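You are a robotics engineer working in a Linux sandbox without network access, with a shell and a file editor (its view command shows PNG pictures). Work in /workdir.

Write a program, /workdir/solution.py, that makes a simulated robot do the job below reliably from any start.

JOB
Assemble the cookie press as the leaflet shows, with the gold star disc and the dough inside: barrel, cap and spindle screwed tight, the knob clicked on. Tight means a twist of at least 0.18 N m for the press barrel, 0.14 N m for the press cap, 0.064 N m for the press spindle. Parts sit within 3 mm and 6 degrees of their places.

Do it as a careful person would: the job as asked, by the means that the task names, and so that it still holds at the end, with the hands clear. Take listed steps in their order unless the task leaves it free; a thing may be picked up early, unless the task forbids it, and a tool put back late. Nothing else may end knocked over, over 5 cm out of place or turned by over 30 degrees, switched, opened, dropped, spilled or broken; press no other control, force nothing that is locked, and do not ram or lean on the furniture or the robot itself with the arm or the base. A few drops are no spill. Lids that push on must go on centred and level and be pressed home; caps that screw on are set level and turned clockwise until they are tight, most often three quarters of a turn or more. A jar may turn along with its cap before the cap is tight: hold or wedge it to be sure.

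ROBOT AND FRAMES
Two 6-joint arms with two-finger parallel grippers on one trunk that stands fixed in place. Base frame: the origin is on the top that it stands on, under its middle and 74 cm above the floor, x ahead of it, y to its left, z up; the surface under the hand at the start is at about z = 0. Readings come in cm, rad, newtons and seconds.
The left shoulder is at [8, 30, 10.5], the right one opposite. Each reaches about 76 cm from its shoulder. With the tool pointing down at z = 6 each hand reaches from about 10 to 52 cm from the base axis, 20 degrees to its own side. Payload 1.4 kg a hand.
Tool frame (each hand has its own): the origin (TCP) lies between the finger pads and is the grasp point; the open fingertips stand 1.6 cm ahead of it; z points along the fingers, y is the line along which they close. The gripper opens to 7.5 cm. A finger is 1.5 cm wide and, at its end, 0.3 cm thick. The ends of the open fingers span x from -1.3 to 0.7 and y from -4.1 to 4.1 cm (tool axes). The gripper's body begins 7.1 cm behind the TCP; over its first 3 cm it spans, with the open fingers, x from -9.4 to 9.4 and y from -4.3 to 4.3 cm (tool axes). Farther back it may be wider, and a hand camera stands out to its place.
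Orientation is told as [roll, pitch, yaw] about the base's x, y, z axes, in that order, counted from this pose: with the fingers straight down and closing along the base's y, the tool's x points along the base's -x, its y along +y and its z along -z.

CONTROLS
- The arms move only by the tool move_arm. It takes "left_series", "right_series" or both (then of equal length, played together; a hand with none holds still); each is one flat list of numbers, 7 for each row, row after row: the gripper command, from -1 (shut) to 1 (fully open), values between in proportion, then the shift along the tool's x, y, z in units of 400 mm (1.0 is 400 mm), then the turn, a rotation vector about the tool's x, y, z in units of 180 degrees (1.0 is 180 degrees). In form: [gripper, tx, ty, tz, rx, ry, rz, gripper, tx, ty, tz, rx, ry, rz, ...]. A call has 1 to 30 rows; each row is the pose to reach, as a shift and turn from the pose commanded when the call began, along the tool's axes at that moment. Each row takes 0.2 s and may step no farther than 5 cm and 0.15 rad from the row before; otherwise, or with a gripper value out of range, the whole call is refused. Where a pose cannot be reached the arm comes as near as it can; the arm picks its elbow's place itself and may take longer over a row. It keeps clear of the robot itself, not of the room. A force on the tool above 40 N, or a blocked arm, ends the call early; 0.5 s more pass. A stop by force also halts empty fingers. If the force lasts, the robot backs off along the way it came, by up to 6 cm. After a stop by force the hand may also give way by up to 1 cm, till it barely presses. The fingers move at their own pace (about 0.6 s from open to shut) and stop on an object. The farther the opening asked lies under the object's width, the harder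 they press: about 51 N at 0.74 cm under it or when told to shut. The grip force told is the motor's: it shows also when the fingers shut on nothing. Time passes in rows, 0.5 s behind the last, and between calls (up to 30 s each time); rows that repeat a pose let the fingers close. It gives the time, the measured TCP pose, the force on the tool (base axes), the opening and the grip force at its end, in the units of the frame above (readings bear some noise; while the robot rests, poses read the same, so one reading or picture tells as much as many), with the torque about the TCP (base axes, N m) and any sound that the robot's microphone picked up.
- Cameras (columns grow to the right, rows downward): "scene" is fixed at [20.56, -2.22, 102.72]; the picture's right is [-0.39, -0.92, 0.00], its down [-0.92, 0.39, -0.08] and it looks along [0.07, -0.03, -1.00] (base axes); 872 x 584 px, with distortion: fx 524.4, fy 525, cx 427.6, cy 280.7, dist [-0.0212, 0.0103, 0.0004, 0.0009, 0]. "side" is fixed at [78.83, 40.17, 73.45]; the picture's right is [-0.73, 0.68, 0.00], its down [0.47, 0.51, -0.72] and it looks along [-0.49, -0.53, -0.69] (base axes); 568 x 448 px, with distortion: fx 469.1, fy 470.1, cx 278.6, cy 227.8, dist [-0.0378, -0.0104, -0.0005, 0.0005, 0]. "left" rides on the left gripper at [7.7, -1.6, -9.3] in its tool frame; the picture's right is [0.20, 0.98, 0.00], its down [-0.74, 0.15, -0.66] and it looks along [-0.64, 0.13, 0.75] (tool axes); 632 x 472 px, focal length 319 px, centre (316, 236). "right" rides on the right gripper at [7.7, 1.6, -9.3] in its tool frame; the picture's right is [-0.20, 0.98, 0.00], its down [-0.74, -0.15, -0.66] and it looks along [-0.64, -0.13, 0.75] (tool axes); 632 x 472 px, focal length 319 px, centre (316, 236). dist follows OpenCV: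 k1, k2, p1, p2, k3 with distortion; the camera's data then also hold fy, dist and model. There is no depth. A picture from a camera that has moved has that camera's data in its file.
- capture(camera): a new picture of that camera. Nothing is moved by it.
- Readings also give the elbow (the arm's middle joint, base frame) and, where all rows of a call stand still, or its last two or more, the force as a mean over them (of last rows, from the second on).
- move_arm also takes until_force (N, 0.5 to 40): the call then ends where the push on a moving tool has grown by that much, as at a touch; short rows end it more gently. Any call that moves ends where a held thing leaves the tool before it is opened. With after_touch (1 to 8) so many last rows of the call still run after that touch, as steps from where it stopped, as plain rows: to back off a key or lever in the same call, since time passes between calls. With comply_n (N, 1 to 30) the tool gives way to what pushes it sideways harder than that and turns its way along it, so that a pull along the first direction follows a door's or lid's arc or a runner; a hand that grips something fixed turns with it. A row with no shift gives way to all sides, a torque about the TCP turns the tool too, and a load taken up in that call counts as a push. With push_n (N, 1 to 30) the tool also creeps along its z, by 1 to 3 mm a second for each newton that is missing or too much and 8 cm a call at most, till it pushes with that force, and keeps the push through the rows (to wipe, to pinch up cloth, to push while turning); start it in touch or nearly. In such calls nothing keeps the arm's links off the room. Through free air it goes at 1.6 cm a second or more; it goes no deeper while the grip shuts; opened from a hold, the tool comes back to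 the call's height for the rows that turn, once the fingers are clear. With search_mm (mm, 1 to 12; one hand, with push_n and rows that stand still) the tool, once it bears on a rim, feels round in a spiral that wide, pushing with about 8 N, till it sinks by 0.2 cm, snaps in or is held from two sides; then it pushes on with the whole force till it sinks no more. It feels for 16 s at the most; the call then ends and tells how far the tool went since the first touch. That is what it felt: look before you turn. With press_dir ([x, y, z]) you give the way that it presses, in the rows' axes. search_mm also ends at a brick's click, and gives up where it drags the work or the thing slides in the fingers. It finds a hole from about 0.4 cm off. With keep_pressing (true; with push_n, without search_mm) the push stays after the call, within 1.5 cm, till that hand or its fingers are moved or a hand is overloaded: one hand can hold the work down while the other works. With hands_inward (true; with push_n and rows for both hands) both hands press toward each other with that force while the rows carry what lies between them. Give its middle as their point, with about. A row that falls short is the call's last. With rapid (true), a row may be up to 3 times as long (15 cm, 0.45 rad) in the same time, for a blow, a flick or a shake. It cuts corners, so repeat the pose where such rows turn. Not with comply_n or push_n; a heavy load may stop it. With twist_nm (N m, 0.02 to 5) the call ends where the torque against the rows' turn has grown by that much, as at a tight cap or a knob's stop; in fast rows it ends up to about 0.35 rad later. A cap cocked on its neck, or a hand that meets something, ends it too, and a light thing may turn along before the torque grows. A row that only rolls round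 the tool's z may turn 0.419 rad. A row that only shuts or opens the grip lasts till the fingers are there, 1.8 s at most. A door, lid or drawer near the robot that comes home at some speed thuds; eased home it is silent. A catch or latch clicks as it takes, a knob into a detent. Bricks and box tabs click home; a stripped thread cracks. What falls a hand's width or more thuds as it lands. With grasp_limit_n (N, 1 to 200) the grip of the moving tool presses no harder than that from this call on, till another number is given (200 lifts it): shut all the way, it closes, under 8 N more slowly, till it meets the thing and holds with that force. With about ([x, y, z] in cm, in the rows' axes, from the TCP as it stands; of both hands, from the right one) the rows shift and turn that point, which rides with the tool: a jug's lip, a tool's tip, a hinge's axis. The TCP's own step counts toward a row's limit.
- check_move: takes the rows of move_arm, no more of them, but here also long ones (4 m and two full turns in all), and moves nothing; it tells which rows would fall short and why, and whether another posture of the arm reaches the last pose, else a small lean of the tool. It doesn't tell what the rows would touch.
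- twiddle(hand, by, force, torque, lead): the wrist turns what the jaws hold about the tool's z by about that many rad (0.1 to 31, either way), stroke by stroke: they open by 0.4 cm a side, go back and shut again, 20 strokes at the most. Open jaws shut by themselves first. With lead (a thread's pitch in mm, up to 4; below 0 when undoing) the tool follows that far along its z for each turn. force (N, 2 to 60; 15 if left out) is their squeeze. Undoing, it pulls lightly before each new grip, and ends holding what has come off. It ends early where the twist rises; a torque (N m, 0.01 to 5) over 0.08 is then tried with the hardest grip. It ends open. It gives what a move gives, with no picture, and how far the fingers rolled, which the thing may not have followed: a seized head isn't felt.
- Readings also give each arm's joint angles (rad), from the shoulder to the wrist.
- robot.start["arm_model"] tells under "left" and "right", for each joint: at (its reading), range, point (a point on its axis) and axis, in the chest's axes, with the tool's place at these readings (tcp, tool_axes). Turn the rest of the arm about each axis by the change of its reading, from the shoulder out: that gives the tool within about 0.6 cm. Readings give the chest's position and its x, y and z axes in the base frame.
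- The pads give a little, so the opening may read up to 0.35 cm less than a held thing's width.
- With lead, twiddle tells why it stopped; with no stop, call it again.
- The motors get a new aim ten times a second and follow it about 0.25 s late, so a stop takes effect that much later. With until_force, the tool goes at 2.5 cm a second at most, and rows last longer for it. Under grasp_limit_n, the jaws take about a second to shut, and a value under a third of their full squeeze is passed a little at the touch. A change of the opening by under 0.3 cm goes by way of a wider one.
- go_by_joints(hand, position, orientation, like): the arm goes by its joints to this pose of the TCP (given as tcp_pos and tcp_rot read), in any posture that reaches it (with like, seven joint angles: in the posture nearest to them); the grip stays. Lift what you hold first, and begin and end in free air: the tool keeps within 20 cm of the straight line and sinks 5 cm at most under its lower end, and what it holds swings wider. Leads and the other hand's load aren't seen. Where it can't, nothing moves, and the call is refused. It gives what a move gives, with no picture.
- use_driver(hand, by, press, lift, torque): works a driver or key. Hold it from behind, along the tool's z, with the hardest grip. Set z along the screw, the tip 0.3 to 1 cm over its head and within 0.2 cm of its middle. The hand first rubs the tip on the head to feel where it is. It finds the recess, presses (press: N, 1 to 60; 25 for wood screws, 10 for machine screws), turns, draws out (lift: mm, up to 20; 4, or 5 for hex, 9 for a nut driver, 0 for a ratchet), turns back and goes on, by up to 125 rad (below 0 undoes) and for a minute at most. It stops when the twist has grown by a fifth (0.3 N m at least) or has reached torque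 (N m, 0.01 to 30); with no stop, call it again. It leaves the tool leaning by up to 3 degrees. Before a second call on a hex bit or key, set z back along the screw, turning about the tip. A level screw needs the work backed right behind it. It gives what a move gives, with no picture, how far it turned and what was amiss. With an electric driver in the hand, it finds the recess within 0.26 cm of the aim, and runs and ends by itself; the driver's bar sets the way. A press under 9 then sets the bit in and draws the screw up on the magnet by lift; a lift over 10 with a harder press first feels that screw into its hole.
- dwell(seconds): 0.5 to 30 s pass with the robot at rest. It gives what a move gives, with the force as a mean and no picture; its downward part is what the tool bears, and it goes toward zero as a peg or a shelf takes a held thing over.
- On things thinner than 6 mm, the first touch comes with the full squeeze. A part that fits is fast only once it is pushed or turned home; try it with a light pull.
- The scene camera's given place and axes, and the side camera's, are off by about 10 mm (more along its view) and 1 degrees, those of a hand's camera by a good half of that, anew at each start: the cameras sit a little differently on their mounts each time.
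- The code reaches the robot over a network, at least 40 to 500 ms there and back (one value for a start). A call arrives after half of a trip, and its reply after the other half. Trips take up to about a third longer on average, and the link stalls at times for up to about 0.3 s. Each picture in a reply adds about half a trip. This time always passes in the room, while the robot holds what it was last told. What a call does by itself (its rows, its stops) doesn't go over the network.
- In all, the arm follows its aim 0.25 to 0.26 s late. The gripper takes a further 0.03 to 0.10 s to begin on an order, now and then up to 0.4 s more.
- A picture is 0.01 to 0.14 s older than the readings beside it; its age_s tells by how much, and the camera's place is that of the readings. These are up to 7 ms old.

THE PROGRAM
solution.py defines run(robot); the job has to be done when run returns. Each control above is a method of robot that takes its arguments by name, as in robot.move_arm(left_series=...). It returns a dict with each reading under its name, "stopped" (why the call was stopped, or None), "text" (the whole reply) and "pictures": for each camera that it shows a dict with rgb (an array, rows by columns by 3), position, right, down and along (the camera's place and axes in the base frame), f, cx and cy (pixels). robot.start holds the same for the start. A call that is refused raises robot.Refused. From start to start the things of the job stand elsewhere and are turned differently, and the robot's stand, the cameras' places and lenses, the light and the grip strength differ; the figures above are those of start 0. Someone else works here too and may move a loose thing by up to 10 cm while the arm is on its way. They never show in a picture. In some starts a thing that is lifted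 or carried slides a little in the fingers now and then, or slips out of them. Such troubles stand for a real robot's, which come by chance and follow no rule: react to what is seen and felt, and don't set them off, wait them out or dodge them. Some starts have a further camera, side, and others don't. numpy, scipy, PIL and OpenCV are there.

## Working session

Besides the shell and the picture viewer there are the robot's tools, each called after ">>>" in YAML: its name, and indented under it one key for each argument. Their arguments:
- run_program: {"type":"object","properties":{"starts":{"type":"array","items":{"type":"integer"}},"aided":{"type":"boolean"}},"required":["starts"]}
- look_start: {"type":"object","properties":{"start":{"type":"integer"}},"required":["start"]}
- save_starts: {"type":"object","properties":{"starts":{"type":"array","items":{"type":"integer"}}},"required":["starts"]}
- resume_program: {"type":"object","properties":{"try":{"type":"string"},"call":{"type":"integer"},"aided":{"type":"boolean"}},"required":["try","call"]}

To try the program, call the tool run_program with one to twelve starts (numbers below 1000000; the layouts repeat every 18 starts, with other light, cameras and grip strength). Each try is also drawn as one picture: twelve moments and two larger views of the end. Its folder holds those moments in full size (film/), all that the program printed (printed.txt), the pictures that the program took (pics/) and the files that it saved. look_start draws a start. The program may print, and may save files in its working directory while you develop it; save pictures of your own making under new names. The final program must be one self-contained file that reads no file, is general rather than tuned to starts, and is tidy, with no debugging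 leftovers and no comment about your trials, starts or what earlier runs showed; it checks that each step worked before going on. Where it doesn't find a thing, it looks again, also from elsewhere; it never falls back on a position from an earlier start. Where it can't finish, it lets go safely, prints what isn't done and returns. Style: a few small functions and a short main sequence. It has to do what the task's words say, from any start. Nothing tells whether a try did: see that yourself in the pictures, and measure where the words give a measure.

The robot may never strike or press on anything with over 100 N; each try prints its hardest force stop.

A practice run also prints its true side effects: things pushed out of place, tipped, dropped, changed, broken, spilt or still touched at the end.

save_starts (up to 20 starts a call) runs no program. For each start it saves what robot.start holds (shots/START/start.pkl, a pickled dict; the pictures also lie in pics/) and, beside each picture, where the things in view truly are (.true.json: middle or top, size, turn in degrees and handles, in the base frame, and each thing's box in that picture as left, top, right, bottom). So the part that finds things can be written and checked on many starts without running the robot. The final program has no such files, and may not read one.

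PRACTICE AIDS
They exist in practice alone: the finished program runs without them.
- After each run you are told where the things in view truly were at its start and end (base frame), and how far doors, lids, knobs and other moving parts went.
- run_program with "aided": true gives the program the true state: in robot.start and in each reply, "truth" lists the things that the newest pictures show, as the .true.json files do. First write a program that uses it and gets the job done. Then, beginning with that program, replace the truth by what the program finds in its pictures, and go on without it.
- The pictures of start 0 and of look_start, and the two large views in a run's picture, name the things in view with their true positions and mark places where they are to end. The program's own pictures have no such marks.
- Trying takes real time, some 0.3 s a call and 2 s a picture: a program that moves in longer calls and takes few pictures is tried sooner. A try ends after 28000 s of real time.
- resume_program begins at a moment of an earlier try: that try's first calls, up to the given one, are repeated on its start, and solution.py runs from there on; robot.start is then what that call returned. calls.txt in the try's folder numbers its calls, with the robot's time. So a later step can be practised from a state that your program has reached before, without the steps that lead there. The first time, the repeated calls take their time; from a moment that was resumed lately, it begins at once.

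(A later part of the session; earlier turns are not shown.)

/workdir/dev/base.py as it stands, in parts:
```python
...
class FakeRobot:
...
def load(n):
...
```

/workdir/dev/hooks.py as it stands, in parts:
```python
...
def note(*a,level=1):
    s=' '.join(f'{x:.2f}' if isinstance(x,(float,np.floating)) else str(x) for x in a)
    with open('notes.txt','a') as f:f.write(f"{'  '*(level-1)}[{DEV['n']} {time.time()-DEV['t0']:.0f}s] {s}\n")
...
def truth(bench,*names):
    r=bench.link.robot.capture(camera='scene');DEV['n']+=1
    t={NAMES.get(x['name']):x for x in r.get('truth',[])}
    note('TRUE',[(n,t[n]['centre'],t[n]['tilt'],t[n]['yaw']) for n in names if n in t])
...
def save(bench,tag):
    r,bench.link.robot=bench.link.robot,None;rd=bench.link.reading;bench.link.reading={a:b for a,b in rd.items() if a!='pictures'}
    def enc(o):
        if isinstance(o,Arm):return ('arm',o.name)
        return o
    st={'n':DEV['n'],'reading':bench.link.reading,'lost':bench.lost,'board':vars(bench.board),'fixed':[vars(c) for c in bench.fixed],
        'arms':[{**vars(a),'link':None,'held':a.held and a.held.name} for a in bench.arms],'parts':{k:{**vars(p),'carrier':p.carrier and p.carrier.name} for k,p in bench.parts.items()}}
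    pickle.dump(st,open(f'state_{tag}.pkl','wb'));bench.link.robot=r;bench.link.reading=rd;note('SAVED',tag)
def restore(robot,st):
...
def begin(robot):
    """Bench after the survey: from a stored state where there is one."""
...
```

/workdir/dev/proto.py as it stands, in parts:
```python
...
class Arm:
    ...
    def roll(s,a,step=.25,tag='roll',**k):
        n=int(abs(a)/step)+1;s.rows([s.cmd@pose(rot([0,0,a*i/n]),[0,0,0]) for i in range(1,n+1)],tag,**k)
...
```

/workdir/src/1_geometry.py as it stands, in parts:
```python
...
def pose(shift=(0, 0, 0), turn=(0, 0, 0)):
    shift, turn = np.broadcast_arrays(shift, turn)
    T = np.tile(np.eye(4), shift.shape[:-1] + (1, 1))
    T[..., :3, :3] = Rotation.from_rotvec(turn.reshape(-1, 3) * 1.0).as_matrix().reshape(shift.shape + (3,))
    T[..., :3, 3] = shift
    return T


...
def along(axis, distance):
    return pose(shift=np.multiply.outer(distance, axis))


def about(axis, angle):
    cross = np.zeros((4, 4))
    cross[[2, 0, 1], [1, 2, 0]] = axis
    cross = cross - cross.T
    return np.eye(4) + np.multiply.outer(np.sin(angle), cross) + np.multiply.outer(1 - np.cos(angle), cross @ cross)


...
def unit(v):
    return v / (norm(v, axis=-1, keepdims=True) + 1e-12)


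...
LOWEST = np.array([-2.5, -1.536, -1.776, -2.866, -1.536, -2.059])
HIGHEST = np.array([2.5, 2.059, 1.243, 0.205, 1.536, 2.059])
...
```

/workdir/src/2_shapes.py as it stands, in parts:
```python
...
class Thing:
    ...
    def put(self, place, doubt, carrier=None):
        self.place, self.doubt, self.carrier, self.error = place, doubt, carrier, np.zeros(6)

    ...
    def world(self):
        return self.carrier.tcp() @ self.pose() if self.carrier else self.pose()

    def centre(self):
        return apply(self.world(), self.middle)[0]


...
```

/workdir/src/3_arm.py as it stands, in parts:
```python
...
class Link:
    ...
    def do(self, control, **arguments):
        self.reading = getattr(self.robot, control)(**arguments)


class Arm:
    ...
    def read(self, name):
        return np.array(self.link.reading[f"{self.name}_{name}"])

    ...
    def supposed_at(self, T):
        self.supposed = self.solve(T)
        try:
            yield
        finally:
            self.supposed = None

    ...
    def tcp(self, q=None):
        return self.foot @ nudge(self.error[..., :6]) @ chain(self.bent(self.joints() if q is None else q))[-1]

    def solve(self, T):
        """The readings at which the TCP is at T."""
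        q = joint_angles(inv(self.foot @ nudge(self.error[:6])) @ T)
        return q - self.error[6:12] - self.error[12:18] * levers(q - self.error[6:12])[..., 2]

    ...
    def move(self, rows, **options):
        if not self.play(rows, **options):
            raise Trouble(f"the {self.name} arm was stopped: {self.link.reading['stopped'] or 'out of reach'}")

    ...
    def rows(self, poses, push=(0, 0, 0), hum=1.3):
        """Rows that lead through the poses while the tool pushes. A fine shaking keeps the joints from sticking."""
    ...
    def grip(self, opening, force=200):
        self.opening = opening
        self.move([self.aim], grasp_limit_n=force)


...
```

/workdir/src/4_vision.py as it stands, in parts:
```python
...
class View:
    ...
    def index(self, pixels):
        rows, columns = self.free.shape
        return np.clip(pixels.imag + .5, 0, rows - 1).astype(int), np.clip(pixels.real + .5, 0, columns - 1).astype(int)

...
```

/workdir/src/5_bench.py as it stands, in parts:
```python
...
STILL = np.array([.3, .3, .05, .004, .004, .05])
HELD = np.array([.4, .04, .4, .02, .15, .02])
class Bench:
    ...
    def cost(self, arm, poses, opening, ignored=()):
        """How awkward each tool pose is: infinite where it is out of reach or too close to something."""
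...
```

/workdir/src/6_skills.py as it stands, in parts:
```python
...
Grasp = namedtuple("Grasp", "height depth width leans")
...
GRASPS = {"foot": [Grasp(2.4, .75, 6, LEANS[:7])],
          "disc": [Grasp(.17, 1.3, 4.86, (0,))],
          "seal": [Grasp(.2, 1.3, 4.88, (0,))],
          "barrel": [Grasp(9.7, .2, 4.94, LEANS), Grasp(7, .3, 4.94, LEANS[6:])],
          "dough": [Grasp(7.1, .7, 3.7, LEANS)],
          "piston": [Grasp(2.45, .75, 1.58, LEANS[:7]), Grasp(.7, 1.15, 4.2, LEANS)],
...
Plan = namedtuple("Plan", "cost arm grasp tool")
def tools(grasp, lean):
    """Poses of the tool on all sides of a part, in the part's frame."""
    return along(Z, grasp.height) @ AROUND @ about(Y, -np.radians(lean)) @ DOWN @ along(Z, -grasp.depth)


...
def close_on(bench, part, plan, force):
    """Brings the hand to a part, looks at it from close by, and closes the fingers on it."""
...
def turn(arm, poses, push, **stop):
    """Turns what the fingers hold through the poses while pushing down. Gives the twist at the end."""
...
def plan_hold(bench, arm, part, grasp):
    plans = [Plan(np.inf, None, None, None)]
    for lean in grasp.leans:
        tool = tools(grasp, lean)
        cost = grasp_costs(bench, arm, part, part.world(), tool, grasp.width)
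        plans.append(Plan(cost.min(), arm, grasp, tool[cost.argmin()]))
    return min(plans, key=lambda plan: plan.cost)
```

```bash
cd /workdir && cat src/6_skills.py; cat dev/hooks.py dev/build.py dev/m1.py dev/m3.py
```

```text
# ---------------------------------------------------------------- handling parts

# Where the pads meet a part, how far ahead of the TCP that is, how wide it is there, and how far the tool may lean.
Grasp = namedtuple("Grasp", "height depth width leans")
LEANS = (0, 15, -15, 25, -30, 35, 50, 65, 80, 95)
GRASPS = {"foot": [Grasp(2.4, .75, 6, LEANS[:7])],
          "disc": [Grasp(.17, 1.3, 4.86, (0,))],
          "seal": [Grasp(.2, 1.3, 4.88, (0,))],
          "barrel": [Grasp(9.7, .2, 4.94, LEANS), Grasp(7, .3, 4.94, LEANS[6:])],
          "dough": [Grasp(7.1, .7, 3.7, LEANS)],
          "piston": [Grasp(2.45, .75, 1.58, LEANS[:7]), Grasp(.7, 1.15, 4.2, LEANS)],
          "cap": [Grasp(1, .9, 5.9, LEANS), Grasp(2.5, 1.1, 2.4, LEANS[:7])],
          "spindle": [Grasp(6.5, .85, 2.33, LEANS)],
          "knob": [Grasp(1.9, .7, 3.74, LEANS + (150, 180, 210))]}
SQUEEZE = {"foot": 25, "disc": 15, "seal": 15, "barrel": 35, "dough": 10, "piston": 20, "cap": 25, "spindle": 30,
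           "knob": 40}
# Heights of a part's underside in the press: where it is let go, and where it belongs.
LEVELS = {"disc": (3.7, 1.2), "seal": (3.7, 1.57), "barrel": (2.9, 2), "dough": (7.4, 2), "piston": (11.6, 10),
          "cap": (12.5, 11.6), "spindle": (14.45, 13.3), "knob": (21.3, 20.7)}
AROUND = about(Z, -np.arange(36) * np.pi / 18)  # clockwise, seen from above
BACK = along(Z, -4.5)
Plan = namedtuple("Plan", "cost arm grasp tool")


def tools(grasp, lean):
    """Poses of the tool on all sides of a part, in the part's frame."""
    return along(Z, grasp.height) @ AROUND @ about(Y, -np.radians(lean)) @ DOWN @ along(Z, -grasp.depth)


def gape(width):
    return min(width + 1.8, 7.5)


def grasp_costs(bench, arm, part, place, tool, width, ignored=()):
    """What it costs to come to the part at this place with the tool so, or to leave it there."""
    hand = np.vstack([points for _, points in hull(gape(width), arm.mirror[0])[:7]])
    if part.gap(apply(part.world() @ tool[0], hand)).min() < .05:
        return np.full(len(tool), np.inf)
    poses = np.array([place @ tool, arm.ease(place @ tool @ BACK)])
    return bench.cost(arm, poses, gape(width), (part, *ignored)).mean(0)


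def setting_costs(bench, arm, part, target, rise, tool, width):
    """What it costs to lower the part onto the target from so far above, and to let go."""
    ignored = part, bench.other(arm)
    poses = np.array([target @ tool, along(Z, rise) @ target @ tool, arm.ease(target @ tool @ BACK)])
    return bench.cost(arm, poses, width + .8, ignored).mean(0)


def plan_fetch(bench, part, target, rise):
    """The best way to take a part such that the same grip can set it on the target."""
    plans = [Plan(np.inf, None, None, None)]
    for arm, (rank, grasp) in itertools.product(bench.arms, enumerate(GRASPS[part.name])):
        for lean in () if arm.held else grasp.leans:
            tool = tools(grasp, lean)
            cost = grasp_costs(bench, arm, part, part.world(), tool, grasp.width) + RNG.uniform(0, .1, len(tool))
            if cost.min() < np.inf:
                cost += setting_costs(bench, arm, part, target, rise, tool, grasp.width).min()
                plans.append(Plan(cost.min() + rank + abs(lean) / 50, arm, grasp, tool[cost.argmin()]))
                note('plan', arm.name, rank, lean, plans[-1].cost, level=2)  # DEV
    return min(plans, key=lambda plan: plan.cost)


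def close_on(bench, part, plan, force):
    """Brings the hand to a part, looks at it from close by, and closes the fingers on it."""
    arm = plan.arm
    arm.grip(gape(plan.grasp.width))
    bench.travel(arm, arm.solve(arm.ease(part.world() @ plan.tool @ BACK)))
    if bench.refit(bench.look(arm), part) < .3:
        raise Trouble(f"the {part.name} is not where I saw it")
    arm.glide(part.world() @ plan.tool @ along(Z, -3))
    arm.settle(part.world() @ plan.tool)
    arm.grip(0, force)
    if not -.45 < arm.read("width") - plan.grasp.width < .2:
        arm.grip(gape(plan.grasp.width))
        raise Trouble(f"the fingers missed the {part.name}")


def pick_up(bench, part, plan):
    arm, giver = plan.arm, part.carrier
    close_on(bench, part, plan, SQUEEZE[part.name])
    held = inv(arm.tcp()) @ part.world() @ along(Z, plan.grasp.height)
    held = aligned(along(Y, -held[1, 3]) @ held, unit(held[:3, 2] * [1, 0, 1]))
    part.put(held @ along(Z, -plan.grasp.height), HELD, arm)
    arm.held = part
    if giver:
        giver.held = None
        let_go(giver)
    else:
        arm.glide(along(Z, 2) @ arm.tcp())
    if bench.refit(bench.look(arm), part) < .25:
        raise Trouble(f"I don't see the {part.name} in the hand")


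def let_go(arm):
    """Opens the fingers a little and draws them back."""
    if arm.held:
        arm.held.put(arm.held.world(), LOOSE)
    arm.held = None
    arm.grip(min(arm.read("width") + 1.1, 7.5))
    arm.glide(arm.tcp() @ BACK)


def carry_over(bench, arm, target, rise):
    """Carries the held part to above the target. Gives the turn about its axis with which it arrives."""
    part = arm.held
    cost = setting_costs(bench, arm, part, target, rise, AROUND @ inv(part.pose()), arm.read("width"))
    if cost.min() == np.inf:
        raise Trouble(f"the {part.name} can't be set there as it is held")
    spin = AROUND[cost.argmin()]
    bench.travel(arm, arm.solve(along(Z, rise) @ target @ spin @ inv(part.pose())))
    return spin


def lower(arm, T, force=3):
    """Lowers the tool to T, ends with a light push, and relaxes where it has got to."""
    drop = max(arm.tcp()[2, 3] - T[2, 3], 0)
    heights = drop * (1 - np.linspace(0, 1, 8 + int(3 * drop)) ** 2)
    push = np.outer(np.r_[0 * heights, np.ones(4)], -force * Z)
    arm.move(arm.rows(along(Z, np.r_[heights, np.zeros(4)]) @ T, push))
    if force:
        arm.glide(arm.tcp())


def stand_up(bench, part, arm):
    """Stands a part upright on a free spot that is handy for the arm."""
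    for spot in bench.free_spots(part, arm)[:60:12]:
        if not part.carrier and (plan := plan_fetch(bench, part, spot, 2)).arm:
            pick_up(bench, part, plan)
        if hand := part.carrier:
            spin = carry_over(bench, hand, spot, 2)
            bench.refit(bench.look(hand), part)
            lower(hand, spot @ spin @ inv(part.pose()))
            let_go(hand)
            part.put(pose([*part.pose()[:2, 3], spot[2, 3]]), STILL)
            if bench.refit(bench.look(hand), part) < .3:
                raise Trouble(f"the {part.name} does not stand where I put it")
            return
    raise Trouble(f"I find no way to take the {part.name}")


def offset(part, press):
    """How far a part's underside is off the press's axis, at which level it is, and how far it tilts."""
    T = inv(press.world()) @ part.world()
    return norm(T[:2, 3]), T[2, 3], np.arccos(min(T[2, 2], 1))


def insert(bench, part):
    """Fetches a part, lines it up over the press under the eyes of both hands, and lowers it in."""
    press, level = bench.parts["foot"], LEVELS[part.name][0]
    target, rise = press.pose() @ along(Z, level), press.height + 1.2 - level
    if not part.carrier:
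        if not plan_fetch(bench, part, target, rise).arm:
            stand_up(bench, part, bench.arms[0])
            bench.take_stock()
        if not (plan := plan_fetch(bench, part, target, rise)).arm:
            raise Trouble(f"I find no way to bring the {part.name} to the press")
        pick_up(bench, part, plan)
    arm, helper = part.carrier, bench.other(part.carrier)
    spin = carry_over(bench, arm, target, rise)
    bench.watch(helper, apply(press.pose(), (press.height + .5) * Z)[0], [.5, .3, .7, .9], (part, press))

    def tool(height):
        return press.pose() @ along(Z, height) @ spin @ inv(part.pose())

    for attempt in range(5):
        views = bench.look(arm, helper)
        views[1].doubt = views[1].doubt * 5
        press.put(pose([*press.pose()[:2, 3], BOARD[2] * (press.pose()[2, 3] > .6)]), STILL)
        if bench.refit(views, part, press) < .25:
            raise Trouble(f"I don't see the {part.name} over the press")
        note('align', np.array(offset(part, press)))  # DEV
        if attempt and offset(part, press)[0] < .05 + .02 * attempt:
            break
        arm.settle(tool(press.height + .45), .07)
    lower(arm, tool(level), 3 * (part.name in ("barrel", "cap", "spindle", "knob")))
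    note('lowered', np.array(offset(part, press)))  # DEV
    return arm


# ---------------------------------------------------------------- screwing

def plan_stroke(bench, part):
    """The arm, and the longest run of tool poses round the part that it can follow."""
    grasp, plans = GRASPS[part.name][0], [Plan(-4, None, None, None)]
    for arm, lean in itertools.product(bench.arms, (0, 10, 20, 30, 40, 50)):
        tool = tools(grasp, lean)
        cost = grasp_costs(bench, arm, part, part.pose(), tool, grasp.width, [bench.other(arm)])
        good = np.tile((cost < 1.9) & (arm.solve(part.pose() @ tool)[:, 3] < HIGHEST[3] - .1), 2)
        for first in np.flatnonzero(good[:len(tool)]):
            count = np.argmin(np.r_[good[first:], False])
            plans.append(Plan(lean / 5 - count, arm, grasp, np.roll(tool, -first, 0)[:count]))
        note('stroke plan', arm.name, lean, good.sum() // 2, level=2)  # DEV
    return min(plans, key=lambda plan: plan.cost)


def turn(arm, poses, push, **stop):
    """Turns what the fingers hold through the poses while pushing down. Gives the twist at the end."""
    poses = pose(arm.tcp()[:3, 3] - poses[0, :3, 3]) @ poses
    axis = unit(unpose(poses[1] @ inv(poses[0]))[3:])
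    arm.move(arm.rows(poses[[0, 0, 0]], np.outer([.3, .6, 1], push * axis)))
    arm.play(arm.rows(poses, push * axis, hum=0 if stop else 1.3), **stop)
    twist = -arm.read("wrist_torque") @ axis
    note('turn', twist, 'F', arm.read("wrist_force"), 'off', arm.tcp()[:3, 3] - poses[-1, :3, 3], 'w', arm.read("width"), arm.read("gripper_force"))  # DEV
    arm.move(arm.rows(arm.tcp()[None]))
    return twist


def plan_hold(bench, arm, part, grasp):
    plans = [Plan(np.inf, None, None, None)]
    for lean in grasp.leans:
        tool = tools(grasp, lean)
        cost = grasp_costs(bench, arm, part, part.world(), tool, grasp.width)
        plans.append(Plan(cost.min(), arm, grasp, tool[cost.argmin()]))
    return min(plans, key=lambda plan: plan.cost)


# ---------------------------------------------------------------- DEV hooks
import pickle,time,sys,traceback,zlib,base64
np.set_printoptions(precision=2,suppress=True,linewidth=220)
DEV={'t0':time.time(),'n':0,'pic':0,'log':[],'truth':{}}
def note(*a,level=1):
    s=' '.join(f'{x:.2f}' if isinstance(x,(float,np.floating)) else str(x) for x in a)
    with open('notes.txt','a') as f:f.write(f"{'  '*(level-1)}[{DEV['n']} {time.time()-DEV['t0']:.0f}s] {s}\n")
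NAMES={'press foot ring':'foot','star disc':'disc','sealing ring':'seal','dough roll':'dough','press piston':'piston','press barrel':'barrel','press cap':'cap','press spindle':'spindle','press knob':'knob','slit disc':'slit disc'}
_do=Link.do
def do(self,control,**k):
    _do(self,control,**k);DEV['n']+=1;r=self.reading
    DEV['log'].append((DEV['n'],control,k,{a:b for a,b in r.items() if a!='pictures'}))
    odd={a[:60]:str(v)[:140] for a,v in r.items() if v and not a.startswith(('left_','right_','chest','truth','text','pict','clock','stopped ')) and 'allow a turn' not in a}
    if odd:note('ODD',odd)
Link.do=do
_look=Bench.look
def look(self,*c):
    v=_look(self,*c);DEV['n']+=len(c);return v
Bench.look=look
def truth(bench,*names):
    r=bench.link.robot.capture(camera='scene');DEV['n']+=1
    t={NAMES.get(x['name']):x for x in r.get('truth',[])}
    note('TRUE',[(n,t[n]['centre'],t[n]['tilt'],t[n]['yaw']) for n in names if n in t])
def crop(v,t,things=(),size=300):
    T=v.sees(t.carrier)@t.pose();m=apply(T,t.middle);c=v.pixels(m)[0];r=(t.size+1.2)*v.lens['f']/m[0,2]*norm(m)/m[0,2];k=size/2/r
    im=cv2.warpAffine(v.lens['rgb'][...,::-1].copy(),np.array([[k,0,size/2-k*c.real],[0,k,size/2-k*c.imag]]),(size,size),flags=cv2.INTER_CUBIC)
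    for x,col in zip(things,((0,255,0),(255,255,0),(255,0,255))):
        U=v.pixels(apply(v.sees(x.carrier)@x.pose(),v.looks(x,things)[0]))
        for u in (U[v.free[v.index(U)]>0]-c)*k:
            if abs(u)<size:cv2.circle(im,(round(u.real+size/2),round(u.imag+size/2)),1,col,-1)
    return im
_refit=Bench.refit
def refit(self,views,*parts,**k):
    b=[p.pose() for p in parts];m=_refit(self,views,*parts,**k);hand=views[0].camera in self.arms
    note('refit',m,*[f'{p.name} {(p.pose()-T)[:3,3]} ax {(p.pose()-T)[:3,2]}' for p,T in zip(parts,b)],level=1 if hand or m<.45 else 2)
    if hand:cv2.imwrite(f"fit_{DEV['n']:04d}_{parts[0].name}.jpg",np.hstack([crop(v,parts[0],parts) for v in views]))
    return m
Bench.refit=refit
_close=close_on
def close_on(bench,part,plan,force):
    note('close_on',part.name,plan.arm.name,plan.cost,'lean',np.degrees(np.arctan2(-plan.tool[2,0],-plan.tool[2,2])),'h',plan.grasp.height,part.centre())
    try:_close(bench,part,plan,force)
    finally:note(' width',plan.arm.read('width'),'miss',(inv(part.world()@plan.tool)@plan.arm.tcp())[:3,3],'bias',plan.arm.bias*1000)
def save(bench,tag):
    r,bench.link.robot=bench.link.robot,None;rd=bench.link.reading;bench.link.reading={a:b for a,b in rd.items() if a!='pictures'}
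    def enc(o):
        if isinstance(o,Arm):return ('arm',o.name)
        return o
    st={'n':DEV['n'],'reading':bench.link.reading,'lost':bench.lost,'board':vars(bench.board),'fixed':[vars(c) for c in bench.fixed],
        'arms':[{**vars(a),'link':None,'held':a.held and a.held.name} for a in bench.arms],'parts':{k:{**vars(p),'carrier':p.carrier and p.carrier.name} for k,p in bench.parts.items()}}
    pickle.dump(st,open(f'state_{tag}.pkl','wb'));bench.link.robot=r;bench.link.reading=rd;note('SAVED',tag)
def restore(robot,st):
    b=Bench.__new__(Bench);b.link=Link(robot);mk=lambda C,d:(lambda o:(vars(o).update(d),o)[1])(C.__new__(C))
    b.board=mk(Board,st['board']);b.fixed=[mk(Thing,d) for d in st['fixed']];b.arms=[mk(Arm,d) for d in st['arms']];b.parts={k:mk(Part,d) for k,d in st['parts'].items()};b.lost=set(st['lost'])
    b.fittings=[Part(name,b.board.pose()@pose([x,y,BOARD[2]])) for name,x,y in FITTINGS]
    for a in b.arms:a.link=b.link;a.supposed=None;a.held=a.held and b.parts[a.held]
    for k,p in b.parts.items():
        p.carrier=p.carrier and b.arms[p.carrier=='left']
        if k!='foot':p.faces=np.zeros((0,8));p.add(k,0)
    if 'left_width' not in robot.start:b.link.reading=st['reading']
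    return b
def begin(robot):
    """Bench after the survey: from a stored state where there is one."""
    S=pickle.loads(zlib.decompress(base64.b64decode(STATES)))
    if 'resume' in S:DEV['n']=S['resume']['n'];return restore(robot,S['resume'])
    key=tuple(np.round(robot.start['pictures']['scene']['position'],1))
    if key in S:
        b=restore(robot,S[key])
        for arm in b.arms:
            arm.aim=arm.joints();arm.renew_aim();x,y,_=chain(arm.aim)[-1][:3,3]
            arm.move(route([arm.aim,*joint_angles(pose([(x,y,14),(x,y,18)],[0*Y,-.2*Y])@DOWN),PARK]))
    else:b=Bench(robot);b.survey()
    save(b,'survey');return b
def run(robot):
    try:main(robot)
    except Exception:s=traceback.format_exc();note(s);print(s[-500:])
    finally:pickle.dump(DEV['log'],open('log.pkl','wb'));print('took',round(time.time()-DEV['t0']),'calls',DEV['n'])
"""build.py main.py [state.pkl]: dev solution with hooks (+ stored surveys, or a state to resume from); build.py final"""
import glob,sys,pickle,zlib,base64,numpy as np
src=''.join(open(f).read() for f in sorted(glob.glob('/workdir/src/[0-9]*.py')))
if sys.argv[1]=='final':out=''.join(l for l in src.splitlines(True) if '# DEV' not in l)
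else:
    S={}
    if len(sys.argv)>2 and sys.argv[2]!='fresh':S['resume']=pickle.load(open(sys.argv[2],'rb'));print('resume at call',S['resume']['n'])
    elif len(sys.argv)==2:
        for f in sorted(glob.glob('/workdir/runs/*/state_survey.pkl')):
            st=pickle.load(open(f,'rb'))
            for d in st['arms']:d.pop('spread',0)
            S[tuple(np.round(st['fixed'][0]['place'][:3,3],1))]=st
    out=src.replace('def run(robot)','def real_run(robot)')+open('/workdir/dev/hooks.py').read()+open(sys.argv[1]).read()+f"\nSTATES={base64.b64encode(zlib.compress(pickle.dumps(S)))!r}\n"
compile(out,'solution.py','exec');open('/workdir/solution.py','w').write(out)
def main(robot):
    b=begin(robot);press=b.parts['foot']
    stand_up(b,press,b.arms[0]);truth(b,'foot')
    for name in('disc','seal','barrel'):
        b.take_stock();save(b,name);part=b.parts[name]
        arm=insert(b,part);truth(b,'foot',name);let_go(arm);truth(b,'foot',name)
        if name!='barrel':press.add(name,LEVELS[name][1]);del b.parts[name]
    b.take_stock();b.link.do('dwell',seconds=.5);save(b,'end')
def strokes(b,part,n,push,sq):
    press=b.parts['foot'];plan=plan_stroke(b,part);arm=plan.arm;note('STROKES',arm.name,len(plan.tool))
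    close_on(b,part,plan._replace(tool=plan.tool[0]),sq)
    for i in range(n):
        if i:
            arm.move(arm.rows(part.pose()@plan.tool[::-1]));arm.settle(part.pose()@plan.tool[0],.2);arm.grip(0,sq)
        turn(arm,part.pose()@plan.tool,push);arm.grip(gape(plan.grasp.width));truth(b,'foot','barrel',part.name)
    return plan
def main(robot):
    b=begin(robot);press=b.parts['foot'];part=b.parts['barrel'];part.put(press.pose()@along(Z,2.9),STILL)
    plan=strokes(b,part,7,12,40);arm=plan.arm;helper=b.other(arm)
    arm.glide(arm.tcp()@BACK);press.add('barrel',2);del b.parts['barrel'];b.refit(b.look(arm),press);b.link.do('dwell',seconds=.5);save(b,'run')
    base=press.pose();away=unit((base-helper.foot)[:3,3]*[1,1,0]);edge=base[:3,3]+3.7*away;tip=pose(edge,np.outer(np.linspace(0,.3,8),np.cross(Z,away)))@pose(-edge)
    best=[]
    for i in range(0,len(plan.tool)-6,3):
        tool=along(Z,2)@plan.tool[i:i+7];press.put(tip[-1]@base,STILL)
        c=b.cost(arm,press.pose()@tool,5,(press,helper)).max()
        with arm.supposed_at(press.pose()@tool[3]):h=plan_hold(b,helper,press,Grasp(2.4,.8,6,(65,70,75)))
        note('hold',i,c,h.cost);best.append((c+h.cost,i,tool,h))
    _,_,tool,h=min(best);press.put(base,STILL)
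    close_on(b,press,plan._replace(tool=tool[0]),30)
    arm.move(arm.rows(tip@arm.tcp(),-1.5*Z));press.put(inv(tool[0]),HELD,arm);truth(b,'foot','barrel')
    close_on(b,press,h,200);truth(b,'foot','barrel');b.link.do('dwell',seconds=.5);save(b,'held')
    for sq in(6,10,14,18,24,32,42,200):
        arm.grip(0,sq);turn(arm,press.world()@about(Z,-np.linspace(0,.25,8))@inv(press.pose()),1.5,twist_nm=4);truth(b,'foot','barrel')
```

View /workdir/start0/pics/000_side.png

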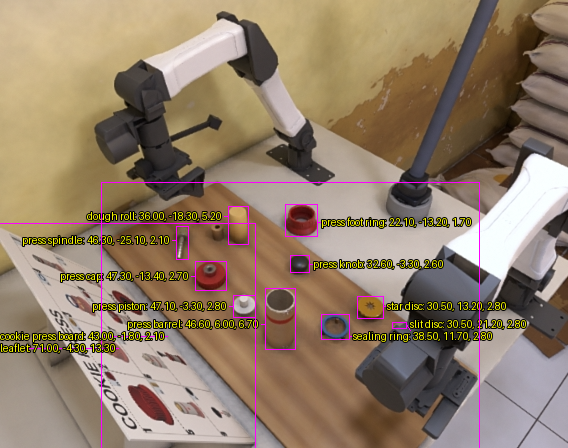

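```bash
cd /workdir && cat runs/023_start18/notes.txt | cut -c1-220 | tail -45; ls runs/023_start18 runs/023_start18/film; tail -5 runs/023_start18/calls.txt | cut -c1-200; sed -n '283,290p' runs/023_start18/calls.txt | cut -c1-200; cat dev/base.py
```

```text
  [207 340s] stroke plan left 10 13
  [207 340s] stroke plan left 20 12
  [207 340s] stroke plan left 30 11
  [207 340s] stroke plan left 40 10
  [207 340s] stroke plan left 50 9
[207 340s] STROKES right 17
[207 340s] close_on barrel right -13.00 lean 20.00 h 9.70 [15.14 -5.03  8.37]
[212 348s] refit 1.17 barrel [-0.09  0.42  0.01] ax [ 0. -0. -0.]
[216 358s]  width 4.89 miss [-0.04  0.03  0.01] bias [-1.2  -2.41  0.15 -0.32  0.19 -1.05]
[219 375s] turn 0.07 F [ 2.4 -1.3  9.1] off [-0.07 -0.09 -0.47] w 4.88 39.9
[222 380s] TRUE [('foot', [16.4, -4.9, 1.7], 0, 97.0), ('barrel', [16.4, -4.9, 8.3], 0, -31.0), ('barrel', [16.4, -4.9, 8.3], 0, -31.0)]
[229 406s] turn 0.12 F [ 0.6 -1.6  7.6] off [-0.19 -0.01 -0.33] w 4.84 39.7
[232 411s] TRUE [('foot', [16.4, -4.9, 1.7], 0, 97.0), ('barrel', [16.4, -4.9, 8.1], 0, 169.0), ('barrel', [16.4, -4.9, 8.1], 0, 169.0)]
[239 434s] turn 0.05 F [1.  1.4 9.7] off [-0.11 -0.06 -0.31] w 4.81 40.9
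[242 439s] TRUE [('foot', [16.3, -4.9, 1.7], 0, 95.0), ('barrel', [16.3, -4.9, 8.0], 0, 9.0), ('barrel', [16.3, -4.9, 8.0], 0, 9.0)]
[249 461s] turn 0.08 F [ 1.2 -0.3 10.3] off [-0.41 -0.05 -0.31] w 4.83 39.1
[252 465s] TRUE [('foot', [16.1, -4.8, 1.7], 0, 95.0), ('barrel', [16.1, -4.8, 7.9], 0, -150.0), ('barrel', [16.1, -4.8, 7.9], 0, -150.0)]
[259 489s] turn 0.11 F [ 0.5 -1.4  6.4] off [-0.42 -0.14 -0.34] w 4.84 40.0
[262 494s] TRUE [('foot', [16.1, -4.7, 1.7], 0, 95.0), ('barrel', [16.1, -4.7, 7.7], 0, 53.0), ('barrel', [16.1, -4.7, 7.7], 0, 53.0)]
[269 521s] turn 0.13 F [ 1.2 -0.1 10.2] off [-0.51 -0.08 -0.33] w 4.84 39.6
[272 525s] TRUE [('foot', [16.1, -4.8, 1.7], 0, 94.0), ('barrel', [16.1, -4.8, 7.6], 0, -104.0), ('barrel', [16.1, -4.8, 7.6], 0, -104.0)]
[279 557s] turn 0.08 F [ 0.5 -1.6  9. ] off [-0.48 -0.28 -0.32] w 4.84 39.1
[282 563s] TRUE [('foot', [16.2, -4.9, 1.7], 0, 69.0), ('barrel', [16.2, -4.9, 7.5], 0, 99.0), ('barrel', [16.2, -4.9, 7.5], 0, 99.0)]
[285 565s] refit 1.26 foot [-0.    0.34  0.01] ax [-0.01 -0.   -0.  ]
[286 566s] SAVED run
[286 567s] hold 0 inf inf
[286 567s] hold 3 inf 0.90
[286 567s] hold 6 inf 0.90
[286 567s] hold 9 inf 1.06
[286 567s] close_on foot right -13.00 lean 20.00 h 9.70 [15.09 -4.72  6.48]
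[291 575s] refit 1.36 foot [-0.19  0.13 -0.  ] ax [ 0.01 -0.    0.  ]
[295 582s]  width 4.86 miss [ 0.1   0.02 -0.05] bias [-3.95 -2.55 -0.6   0.73  1.42  4.28]
[297 588s] TRUE [('foot', [16.8, -6.8, 2.5], 13, 56.0), ('barrel', [17.1, -8.1, 8.1], 13, 85.0)]
[297 588s] Traceback (most recent call last):
  File "solution.py", line 1238, in run
    try:main(robot)
        ~~~~^^^^^^^
  File "solution.py", line 1263, in main
    close_on(b,press,h,200);truth(b,'foot','barrel');b.link.do('dwell',seconds=.5);save(b,'held')
    ~~~~~~~~^^^^^^^^^^^^^^^
  File "solution.py", line 1204, in close_on
    note('close_on',part.name,plan.arm.name,plan.cost,'lean',np.degrees(np.arctan2(-plan.tool[2,0],-plan.tool[2,2])),'h',plan.grasp.height,part.centre())
                              ^^^^^^^^^^^^^
AttributeError: 'NoneType' object has no attribute 'name'

runs/023_start18:
calls.txt
film
film.png
fit_0212_barrel.jpg
fit_0285_foot.jpg
fit_0291_foot.jpg
log.pkl
notes.txt
pics
printed.txt
solution.py
state_run.pkl

runs/023_start18/film:
00_0s.png
01_26s.png
02_55s.png
03_79s.png
04_135s.png
05_174s.png
06_238s.png
07_297s.png
08_373s.png
09_449s.png
10_526s.png
11_602s.png
293 594.7 s move_arm
294 598.3 s move_arm
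295 599.9 s move_arm
296 602.2 s move_arm
297 602.3 s capture
283 577.2 s move_arm
284 578.3 s dwell
285 578.4 s capture
286 579.8 s dwell
287 581.1 s move_arm
288 584.6 s move_arm
289 587.8 s move_arm
290 588.9 s dwell
import pickle,glob,time,sys
for _f in sorted(glob.glob('/workdir/src/[0-9]*.py')):exec(compile(open(_f).read(),_f,'exec'))
np.set_printoptions(precision=2,suppress=True,linewidth=220);cv2.setNumThreads(1)
MO={'left':pose([7.75,-1.6,-9.31],[-.5995,-.488,1.3025]),'right':pose([7.75,1.6,-9.31],[-.515,-.633,1.690])}
NAMES={'press foot ring':'foot','star disc':'disc','sealing ring':'seal','dough roll':'dough','press piston':'piston','press barrel':'barrel','press cap':'cap','press spindle':'spindle','press knob':'knob','slit disc':'slit disc'}
def truth_poses(tr):
    o={}
    for t in tr:
        if t['name'] in NAMES:
            a,y=np.radians([t['tilt'],t['yaw']-90]);n=NAMES[t['name']]
            o[n]=pose(t['centre'])@about(Z,y)@about(Y,a)@along(Z,-Part(n).height/2)
        elif 'board' in t['name']:o['board']=pose([*t['centre'][:2],0])@about(Z,np.radians(t['yaw']+90))
    return o
class FakeRobot:
    def __init__(s,start):s.start=start
def load(n):
    st,L=pickle.load(open(f'/workdir/runs/020_start{n}/log.pkl','rb'));r=Link(FakeRobot(st));arms={s:Arm(r,s) for s in('right','left')};views=[];tr=[];cams=dict(arms)
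    for c,reading,cap in L:
        p=cap['pictures'][c];tr+=cap['truth'];reading=dict(reading)
        if c in arms:
            arms[c].mount=MO[c];T=told_pose(p)@inv(MO[c])@DOWN;reading[c+'_tcp_pos']=T[:3,3];reading[c+'_tcp_rot']=Rotation.from_matrix(T[:3,:3]).as_euler('xyz')
        else:cams[c]=Thing(told_pose(p),np.array([1,1,1.5,.017,.017,.017]))
        r.reading=reading
        cams[c].wood=np.array([150,110,75],'f4')
        views.append(View(p,cams[c],list(arms.values())))
    return cams,views,truth_poses(tr)
def overlay(view,things,k=1):
    im=cv2.resize(view.lens['rgb'][...,::-1]*(.6+.4*view.free[...,None]),None,fx=k,fy=k,interpolation=cv2.INTER_CUBIC).clip(0,255).astype('u1')
    for t in things:
        if isinstance(t,Fingers) and t.carrier is not view.camera:continue
        for u in view.pixels(apply(view.sees(t.carrier)@t.pose(),view.looks(t,things)[0])):
            if abs(u)<3000:cv2.circle(im,(int((u.real+.5)*k),int((u.imag+.5)*k)),int(k>1.5),(0,255,0),-1)
    return im
def sheet(ims,cols,scale=1,f='/workdir/v/m.png'):
    h=max(i.shape[0] for i in ims);w=max(i.shape[1] for i in ims);ims=[np.pad(i,((0,h-i.shape[0]),(0,w-i.shape[1]),(0,0))) for i in ims];ims+=[0*ims[0]]*(-len(ims)%cols)
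    cv2.imwrite(f,cv2.resize(np.vstack([np.hstack(ims[i:i+cols]) for i in range(0,len(ims),cols)]),None,fx=scale,fy=scale,interpolation=cv2.INTER_AREA))
STARTS=[18,19,21,23,24,25,26,28,29,30,31,34]
def loadcal(n):
    cams,views,tp=load(n)
    for k,(e,w) in pickle.load(open(f'/workdir/dev/cal/cal{n}.pkl','rb'))[0].items():cams[k].error,cams[k].wood=e,w
    return cams,views,{k:board_at(T) if k=='board' else Part(k,T,RESTING*.05) for k,T in tp.items()}
def crop(v,t,things=(),size=260,dots=True):
    T=v.sees(t.carrier)@t.pose();m=apply(T,t.middle);c=v.pixels(m)[0];r=1.25*t.size*v.lens['f']/m[0,2]*norm(m)/m[0,2];k=size/2/r
    im=cv2.warpAffine(v.lens['rgb'][...,::-1].copy(),np.array([[k,0,size/2-k*c.real],[0,k,size/2-k*c.imag]]),(size,size),flags=cv2.INTER_CUBIC)
    if dots:
        for x in {t,*things}:
            if isinstance(x,Part):
                for u in (v.pixels(apply(v.sees(x.carrier)@x.pose(),v.looks(x,things)[0]))-c)*k:
                    if abs(u)<size:cv2.circle(im,(round(u.real+size/2),round(u.imag+size/2)),1,(0,255,0),-1)
    return im
def board_at(T):
    b=Board();b.put(T,RESTING*.05);return b
def note(*a,**k):pass
def replay(run):
    """(n,control,args,reading,side,aims,q) for each call"""
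    aim={};out=[]
    for n,c,k,r in pickle.load(open(f'/workdir/runs/{run}/log.pkl','rb')):
        l=Link(FakeRobot(r));side=k.get('hand') or next((s for s in('right','left') if s+'_series' in k),None);rows=None
        if side is None:side=out[-1][4] if out else 'right'
        a=Arm(l,side)
        if c=='go_by_joints':aim[side]=inv(a.foot)@pose(k['position'],Rotation.from_euler('xyz',k['orientation']).as_rotvec())@DOWN
        if c=='move_arm' and side in aim:
            T=aim[side]@nudge(np.reshape(k[side+'_series'],(-1,7))[:,1:]*np.repeat([40,np.pi],3));aim[side]=T[-1];rows=joint_angles(T)
        out.append((n,c,k,r,side,rows if rows is not None else joint_angles(aim[side])[None] if side in aim else a.joints()[None],a.joints()))
        if r['stopped']:aim[side]=chain(a.joints())[-1]
    return out
```

```bash
cd /workdir && cat > dev/st.py <<'EOF'
exec(open('/workdir/dev/base.py').read())
_h=open('/workdir/dev/hooks.py').read();exec(_h[_h.index('def restore'):_h.index('def begin')])
def state(f):
    st=pickle.load(open(f if f.endswith('pkl') else f'/workdir/runs/{f}.pkl','rb'));return restore(FakeRobot(st['reading']),st)
EOF
cat > dev/a11.py <<'EOF'
exec(open('/workdir/dev/st.py').read())
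b=state('023_start18/state_run');arm,helper=b.arms;press=b.parts['foot'];base=press.pose();print(base)
away=unit((base-helper.foot)[:3,3]*[1,1,0]);edge=base[:3,3]+3.7*away;tip=pose(edge,np.outer(np.linspace(0,.3,8),np.cross(Z,away)))@pose(-edge)
for lean in 0,10,20,30:
  tool=along(Z,2)@tools(GRASPS['barrel'][0],lean)
  for k in 0,7:
    press.put(tip[k]@base,STILL)
    q=arm.solve(press.pose()@tool);c=b.cost(arm,press.pose()@tool,5,(press,helper));sl=np.minimum(q-LOWEST,HIGHEST-q)
    print(lean,k,''.join('.' if x<1.9 else 'o' if x<99 else str(s.argmin()) if s.min()<.04 else 'X' for x,s in zip(c,sl)))
print(b.board.pose()[:3,3],{k:p.centre() for k,p in b.parts.items()})
EOF
python3 dev/a11.py
```

```text
[[ 1.   -0.   -0.01 15.14]
 [-0.    1.   -0.   -4.7 ]
 [ 0.01  0.    1.   -0.02]
 [ 0.    0.    0.    1.  ]]
0 0 XXXX.55555555555XXXXoXXXX..........X
0 7 .......5555555555XXXo...............
10 0 XXXXo555555555555X.....X...........X
10 7 ......555555555555..................
20 0 XXXX55555555555555.................X
20 7 XXXX.55555555555555......XXXXXXXXXXX
30 0 XXX555555555555555.................X
30 7 XXXX5555555555555555.....XXXXXXXXXXX
[41.96 -1.68 -0.  ] {'foot': array([15.62, -6.73,  7.28]), 'cap': array([ 46.18, -13.35,   2.71]), 'slit disc': array([29.47, 21.47,  2.77]), 'knob': array([31.49, -3.17,  2.59]), 'dough': array([ 34.79, -18.21,   5.19]), 'piston': array([46.05, -3.21,  2.8 ]), 'spindle': array([ 45.2 , -25.18,   2.19])}
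```

View /workdir/runs/023_start18/film/11_602s.png

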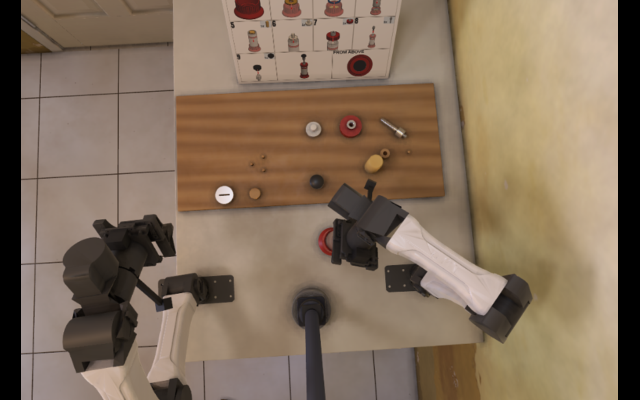

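```bash
cd /workdir && cat > dev/m4.py <<'EOF'
def main(robot):
    b=begin(robot);press=b.parts['foot'];arm,helper=b.arms
    base=pose([*press.pose()[:2,3],0]);away=unit((base-helper.foot)[:3,3]*[1,1,0]);edge=base[:3,3]+3.7*away;tip=pose(edge,np.outer(np.linspace(0,.3,8),np.cross(Z,away)))@pose(-edge)
    best=[];g=Grasp(11.7,.2,4.94,())
    for lean in 0,10:
      for i in range(0,36,3):
        tool=np.roll(tools(g,lean),-i,0)[:7];press.put(tip[-1]@base,STILL)
        c=b.cost(arm,tip[[0,-1],None]@base@tool,5,(press,helper)).max()
        if c==np.inf:continue
        with arm.supposed_at(press.pose()@tool[3]):h=plan_hold(b,helper,press,Grasp(2.4,.8,6,(65,70,75)))
        note('hold',lean,i,c,h.cost);best.append((c+h.cost,i+lean/100,tool,h))
    _,_,tool,h=min(best);press.put(base,STILL)
    close_on(b,press,Plan(0,arm,g,tool[0]),30)
    arm.move(arm.rows(tip@arm.tcp(),-1.5*Z));press.put(inv(tool[0]),HELD,arm);truth(b,'foot','barrel')
    close_on(b,press,h,200);truth(b,'foot','barrel');b.link.do('dwell',seconds=.5);save(b,'held')
    for sq in(6,10,14,18,24,32,42,200):
        arm.grip(0,sq);turn(arm,press.world()@about(Z,-np.linspace(0,.25,8))@inv(press.pose()),1.5,twist_nm=4);note('holder',helper.read('wrist_torque'),helper.read('wrist_force'));truth(b,'foot','barrel')
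        if sq in(14,32):
            T=press.world();arm.grip(6);arm.move(arm.rows(T@about(Z,np.linspace(0,.6,5))@inv(press.pose())))
EOF
python3 dev/build.py dev/m4.py runs/023_start18/state_run.pkl
```

```text
resume at call 286
```

>>> resume_program:
  try: "023_start18"
  call: 286
  aided: true

```text
start 18: the program ran to its end; ended at 693 s after 69 calls; force stops 0; side effects: press foot is still touched; press barrel is still touched; picture: runs/024_start18/film.png
truly, at the start (base frame, cm): press foot ring middle [22.1, -13.2, 1.7], turned -160.0 degrees; star disc middle [30.5, 13.2, 2.8], turned -90.0 degrees; sealing ring middle [38.5, 11.7, 2.8], turned -90.0 degrees; dough roll middle [36.0, -18.3, 5.2], turned 89.0 degrees; press piston middle [47.1, -3.3, 2.8], turned -122.0 degrees; press barrel middle [46.6, 6.0, 6.7], turned -138.0 degrees; press cap middle [47.3, -13.4, 2.7], turned -4.0 degrees; press spindle middle [46.3, -25.1, 2.1], turned -44.0 degrees; press knob middle [32.6, -3.3, 2.6], turned 131.0 degrees; slit disc middle [30.5, 21.2, 2.8], turned -90.0 degrees; cookie press board middle [43.0, -1.8, 2.1], turned -90.0 degrees; leaflet middle [71.0, -4.3, 13.3], turned -91.0 degrees
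truly, at the end (base frame, cm): press foot ring middle [15.7, -5.8, 2.7], turned 65.0 degrees; dough roll middle [36.0, -18.3, 5.2], turned 89.0 degrees; press piston middle [47.1, -3.3, 2.8], turned -122.0 degrees; press barrel middle [16.1, -7.3, 8.3], turned 85.0 degrees; press cap middle [47.3, -13.4, 2.7], turned -4.0 degrees; press spindle middle [46.3, -25.1, 2.1], turned -44.0 degrees; press knob middle [32.6, -3.3, 2.6], turned 131.0 degrees; cookie press board middle [43.0, -1.8, 2.1], turned -90.0 degrees; slit disc middle [30.5, 21.2, 2.8], turned -90.0 degrees
took 359 calls 355
```

```bash
cd /workdir && cat runs/024_start18/notes.txt | cut -c1-260; ls runs/024_start18
```

```text
[286 203s] hold 0 27 0.21 inf
[286 203s] hold 10 24 1.26 0.94
[286 203s] hold 10 27 0.39 inf
[286 203s] close_on foot right 0 lean 10.00 h 11.70 [15.14 -4.7   6.5 ]
[290 209s] refit 1.25 foot [-0.02  0.06 -0.04] ax [-0.   -0.01 -0.  ]
[296 220s]  width 4.92 miss [ 0.07 -0.   -0.  ] bias [-0.12 -2.42 -1.77  0.47 -1.45  1.96]
[298 225s] TRUE [('foot', [16.5, -5.7, 2.7], 16, 68.0), ('barrel', [16.9, -7.3, 8.2], 16, 98.0)]
[298 225s] close_on foot left 0.94 lean 75.00 h 2.40 [15.72 -6.88  7.18]
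[303 240s] refit 1.42 foot [ 0.25  0.24 -0.19] ax [-0.06 -0.02  0.01]
[309 262s]  width 5.9 miss [-0.23  0.15  0.04] bias [-2.44  0.17 -1.45 -0.69 -0.72 -0.24]
[310 263s] TRUE [('foot', [16.5, -5.8, 2.6], 16, 68.0), ('barrel', [16.9, -7.3, 8.2], 16, 98.0)]
[311 264s] SAVED held
[314 272s] turn 0.13 F [ 1.  -0.1  2.3] off [-0.11  0.19  0.04] w 4.9 4.5
[315 273s] holder [ 0.39 -0.03  0.22] [-1.  -1.   0.5]
[316 274s] TRUE [('foot', [16.5, -5.8, 2.7], 16, 68.0), ('barrel', [16.9, -7.3, 8.2], 16, 98.0)]
[319 282s] turn 0.11 F [1.5 0.7 3.1] off [-0.07  0.13  0.03] w 4.92 12.1
[320 283s] holder [ 0.81 -0.09 -0.18] [0.2 0.9 3.6]
[321 284s] TRUE [('foot', [16.3, -5.8, 2.7], 16, 67.0), ('barrel', [16.7, -7.3, 8.2], 16, 95.0)]
[324 291s] turn 0.22 F [1.6 0.1 0.5] off [-0.01 -0.26 -0.06] w 4.87 14.8
[325 293s] holder [ 0.73 -0.05 -0.13] [-0.1  0.3  2.5]
[326 294s] TRUE [('foot', [16.2, -5.8, 2.7], 16, 67.0), ('barrel', [16.6, -7.3, 8.2], 16, 95.0)]
[331 307s] turn 0.26 F [1.1 0.4 1.1] off [-0.05  0.31  0.08] w 4.83 15.0
[332 308s] holder [ 0.54 -0.01 -0.13] [ 0.9 -0.5  2. ]
[333 309s] TRUE [('foot', [16.3, -5.8, 2.7], 16, 67.0), ('barrel', [16.7, -7.3, 8.2], 16, 95.0)]
[336 319s] turn 0.38 F [ 1.5 -0.6  2.1] off [-0.08 -0.    0.  ] w 4.9 25.1
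[337 321s] holder [ 0.61 -0.01 -0.17] [0.  0.8 1.6]
[338 322s] TRUE [('foot', [16.1, -5.8, 2.7], 16, 66.0), ('barrel', [16.5, -7.3, 8.3], 16, 90.0)]
[341 330s] turn 0.22 F [ 1.5 -2.3  1.1] off [-0.02 -0.1  -0.04] w 4.87 28.6
[342 331s] holder [ 0.77 -0.05 -0.25] [0.  0.2 3. ]
[343 332s] TRUE [('foot', [16.0, -5.8, 2.7], 16, 66.0), ('barrel', [16.4, -7.3, 8.3], 16, 90.0)]
[348 346s] turn 0.18 F [0.4 1.5 1.8] off [-0.05  0.17  0.05] w 4.83 36.4
[349 347s] holder [ 0.69  0.06 -0.22] [ 1.  -0.2  2.4]
[350 348s] TRUE [('foot', [16.1, -5.8, 2.6], 16, 67.0), ('barrel', [16.5, -7.3, 8.2], 16, 90.0)]
[353 356s] turn 0.91 F [ 1.1 -0.8  2.6] off [-0.21  0.08  0.06] w 4.82 49.9
[354 358s] holder [ 0.73 -0.07 -0.25] [0.3 0.3 2.7]
[355 359s] TRUE [('foot', [15.7, -5.8, 2.7], 15, 65.0), ('barrel', [16.1, -7.3, 8.3], 15, 85.0)]
calls.txt
film
film.png
fit_0290_foot.jpg
fit_0303_foot.jpg
log.pkl
notes.txt
pics
printed.txt
solution.py
state_held.pkl
```

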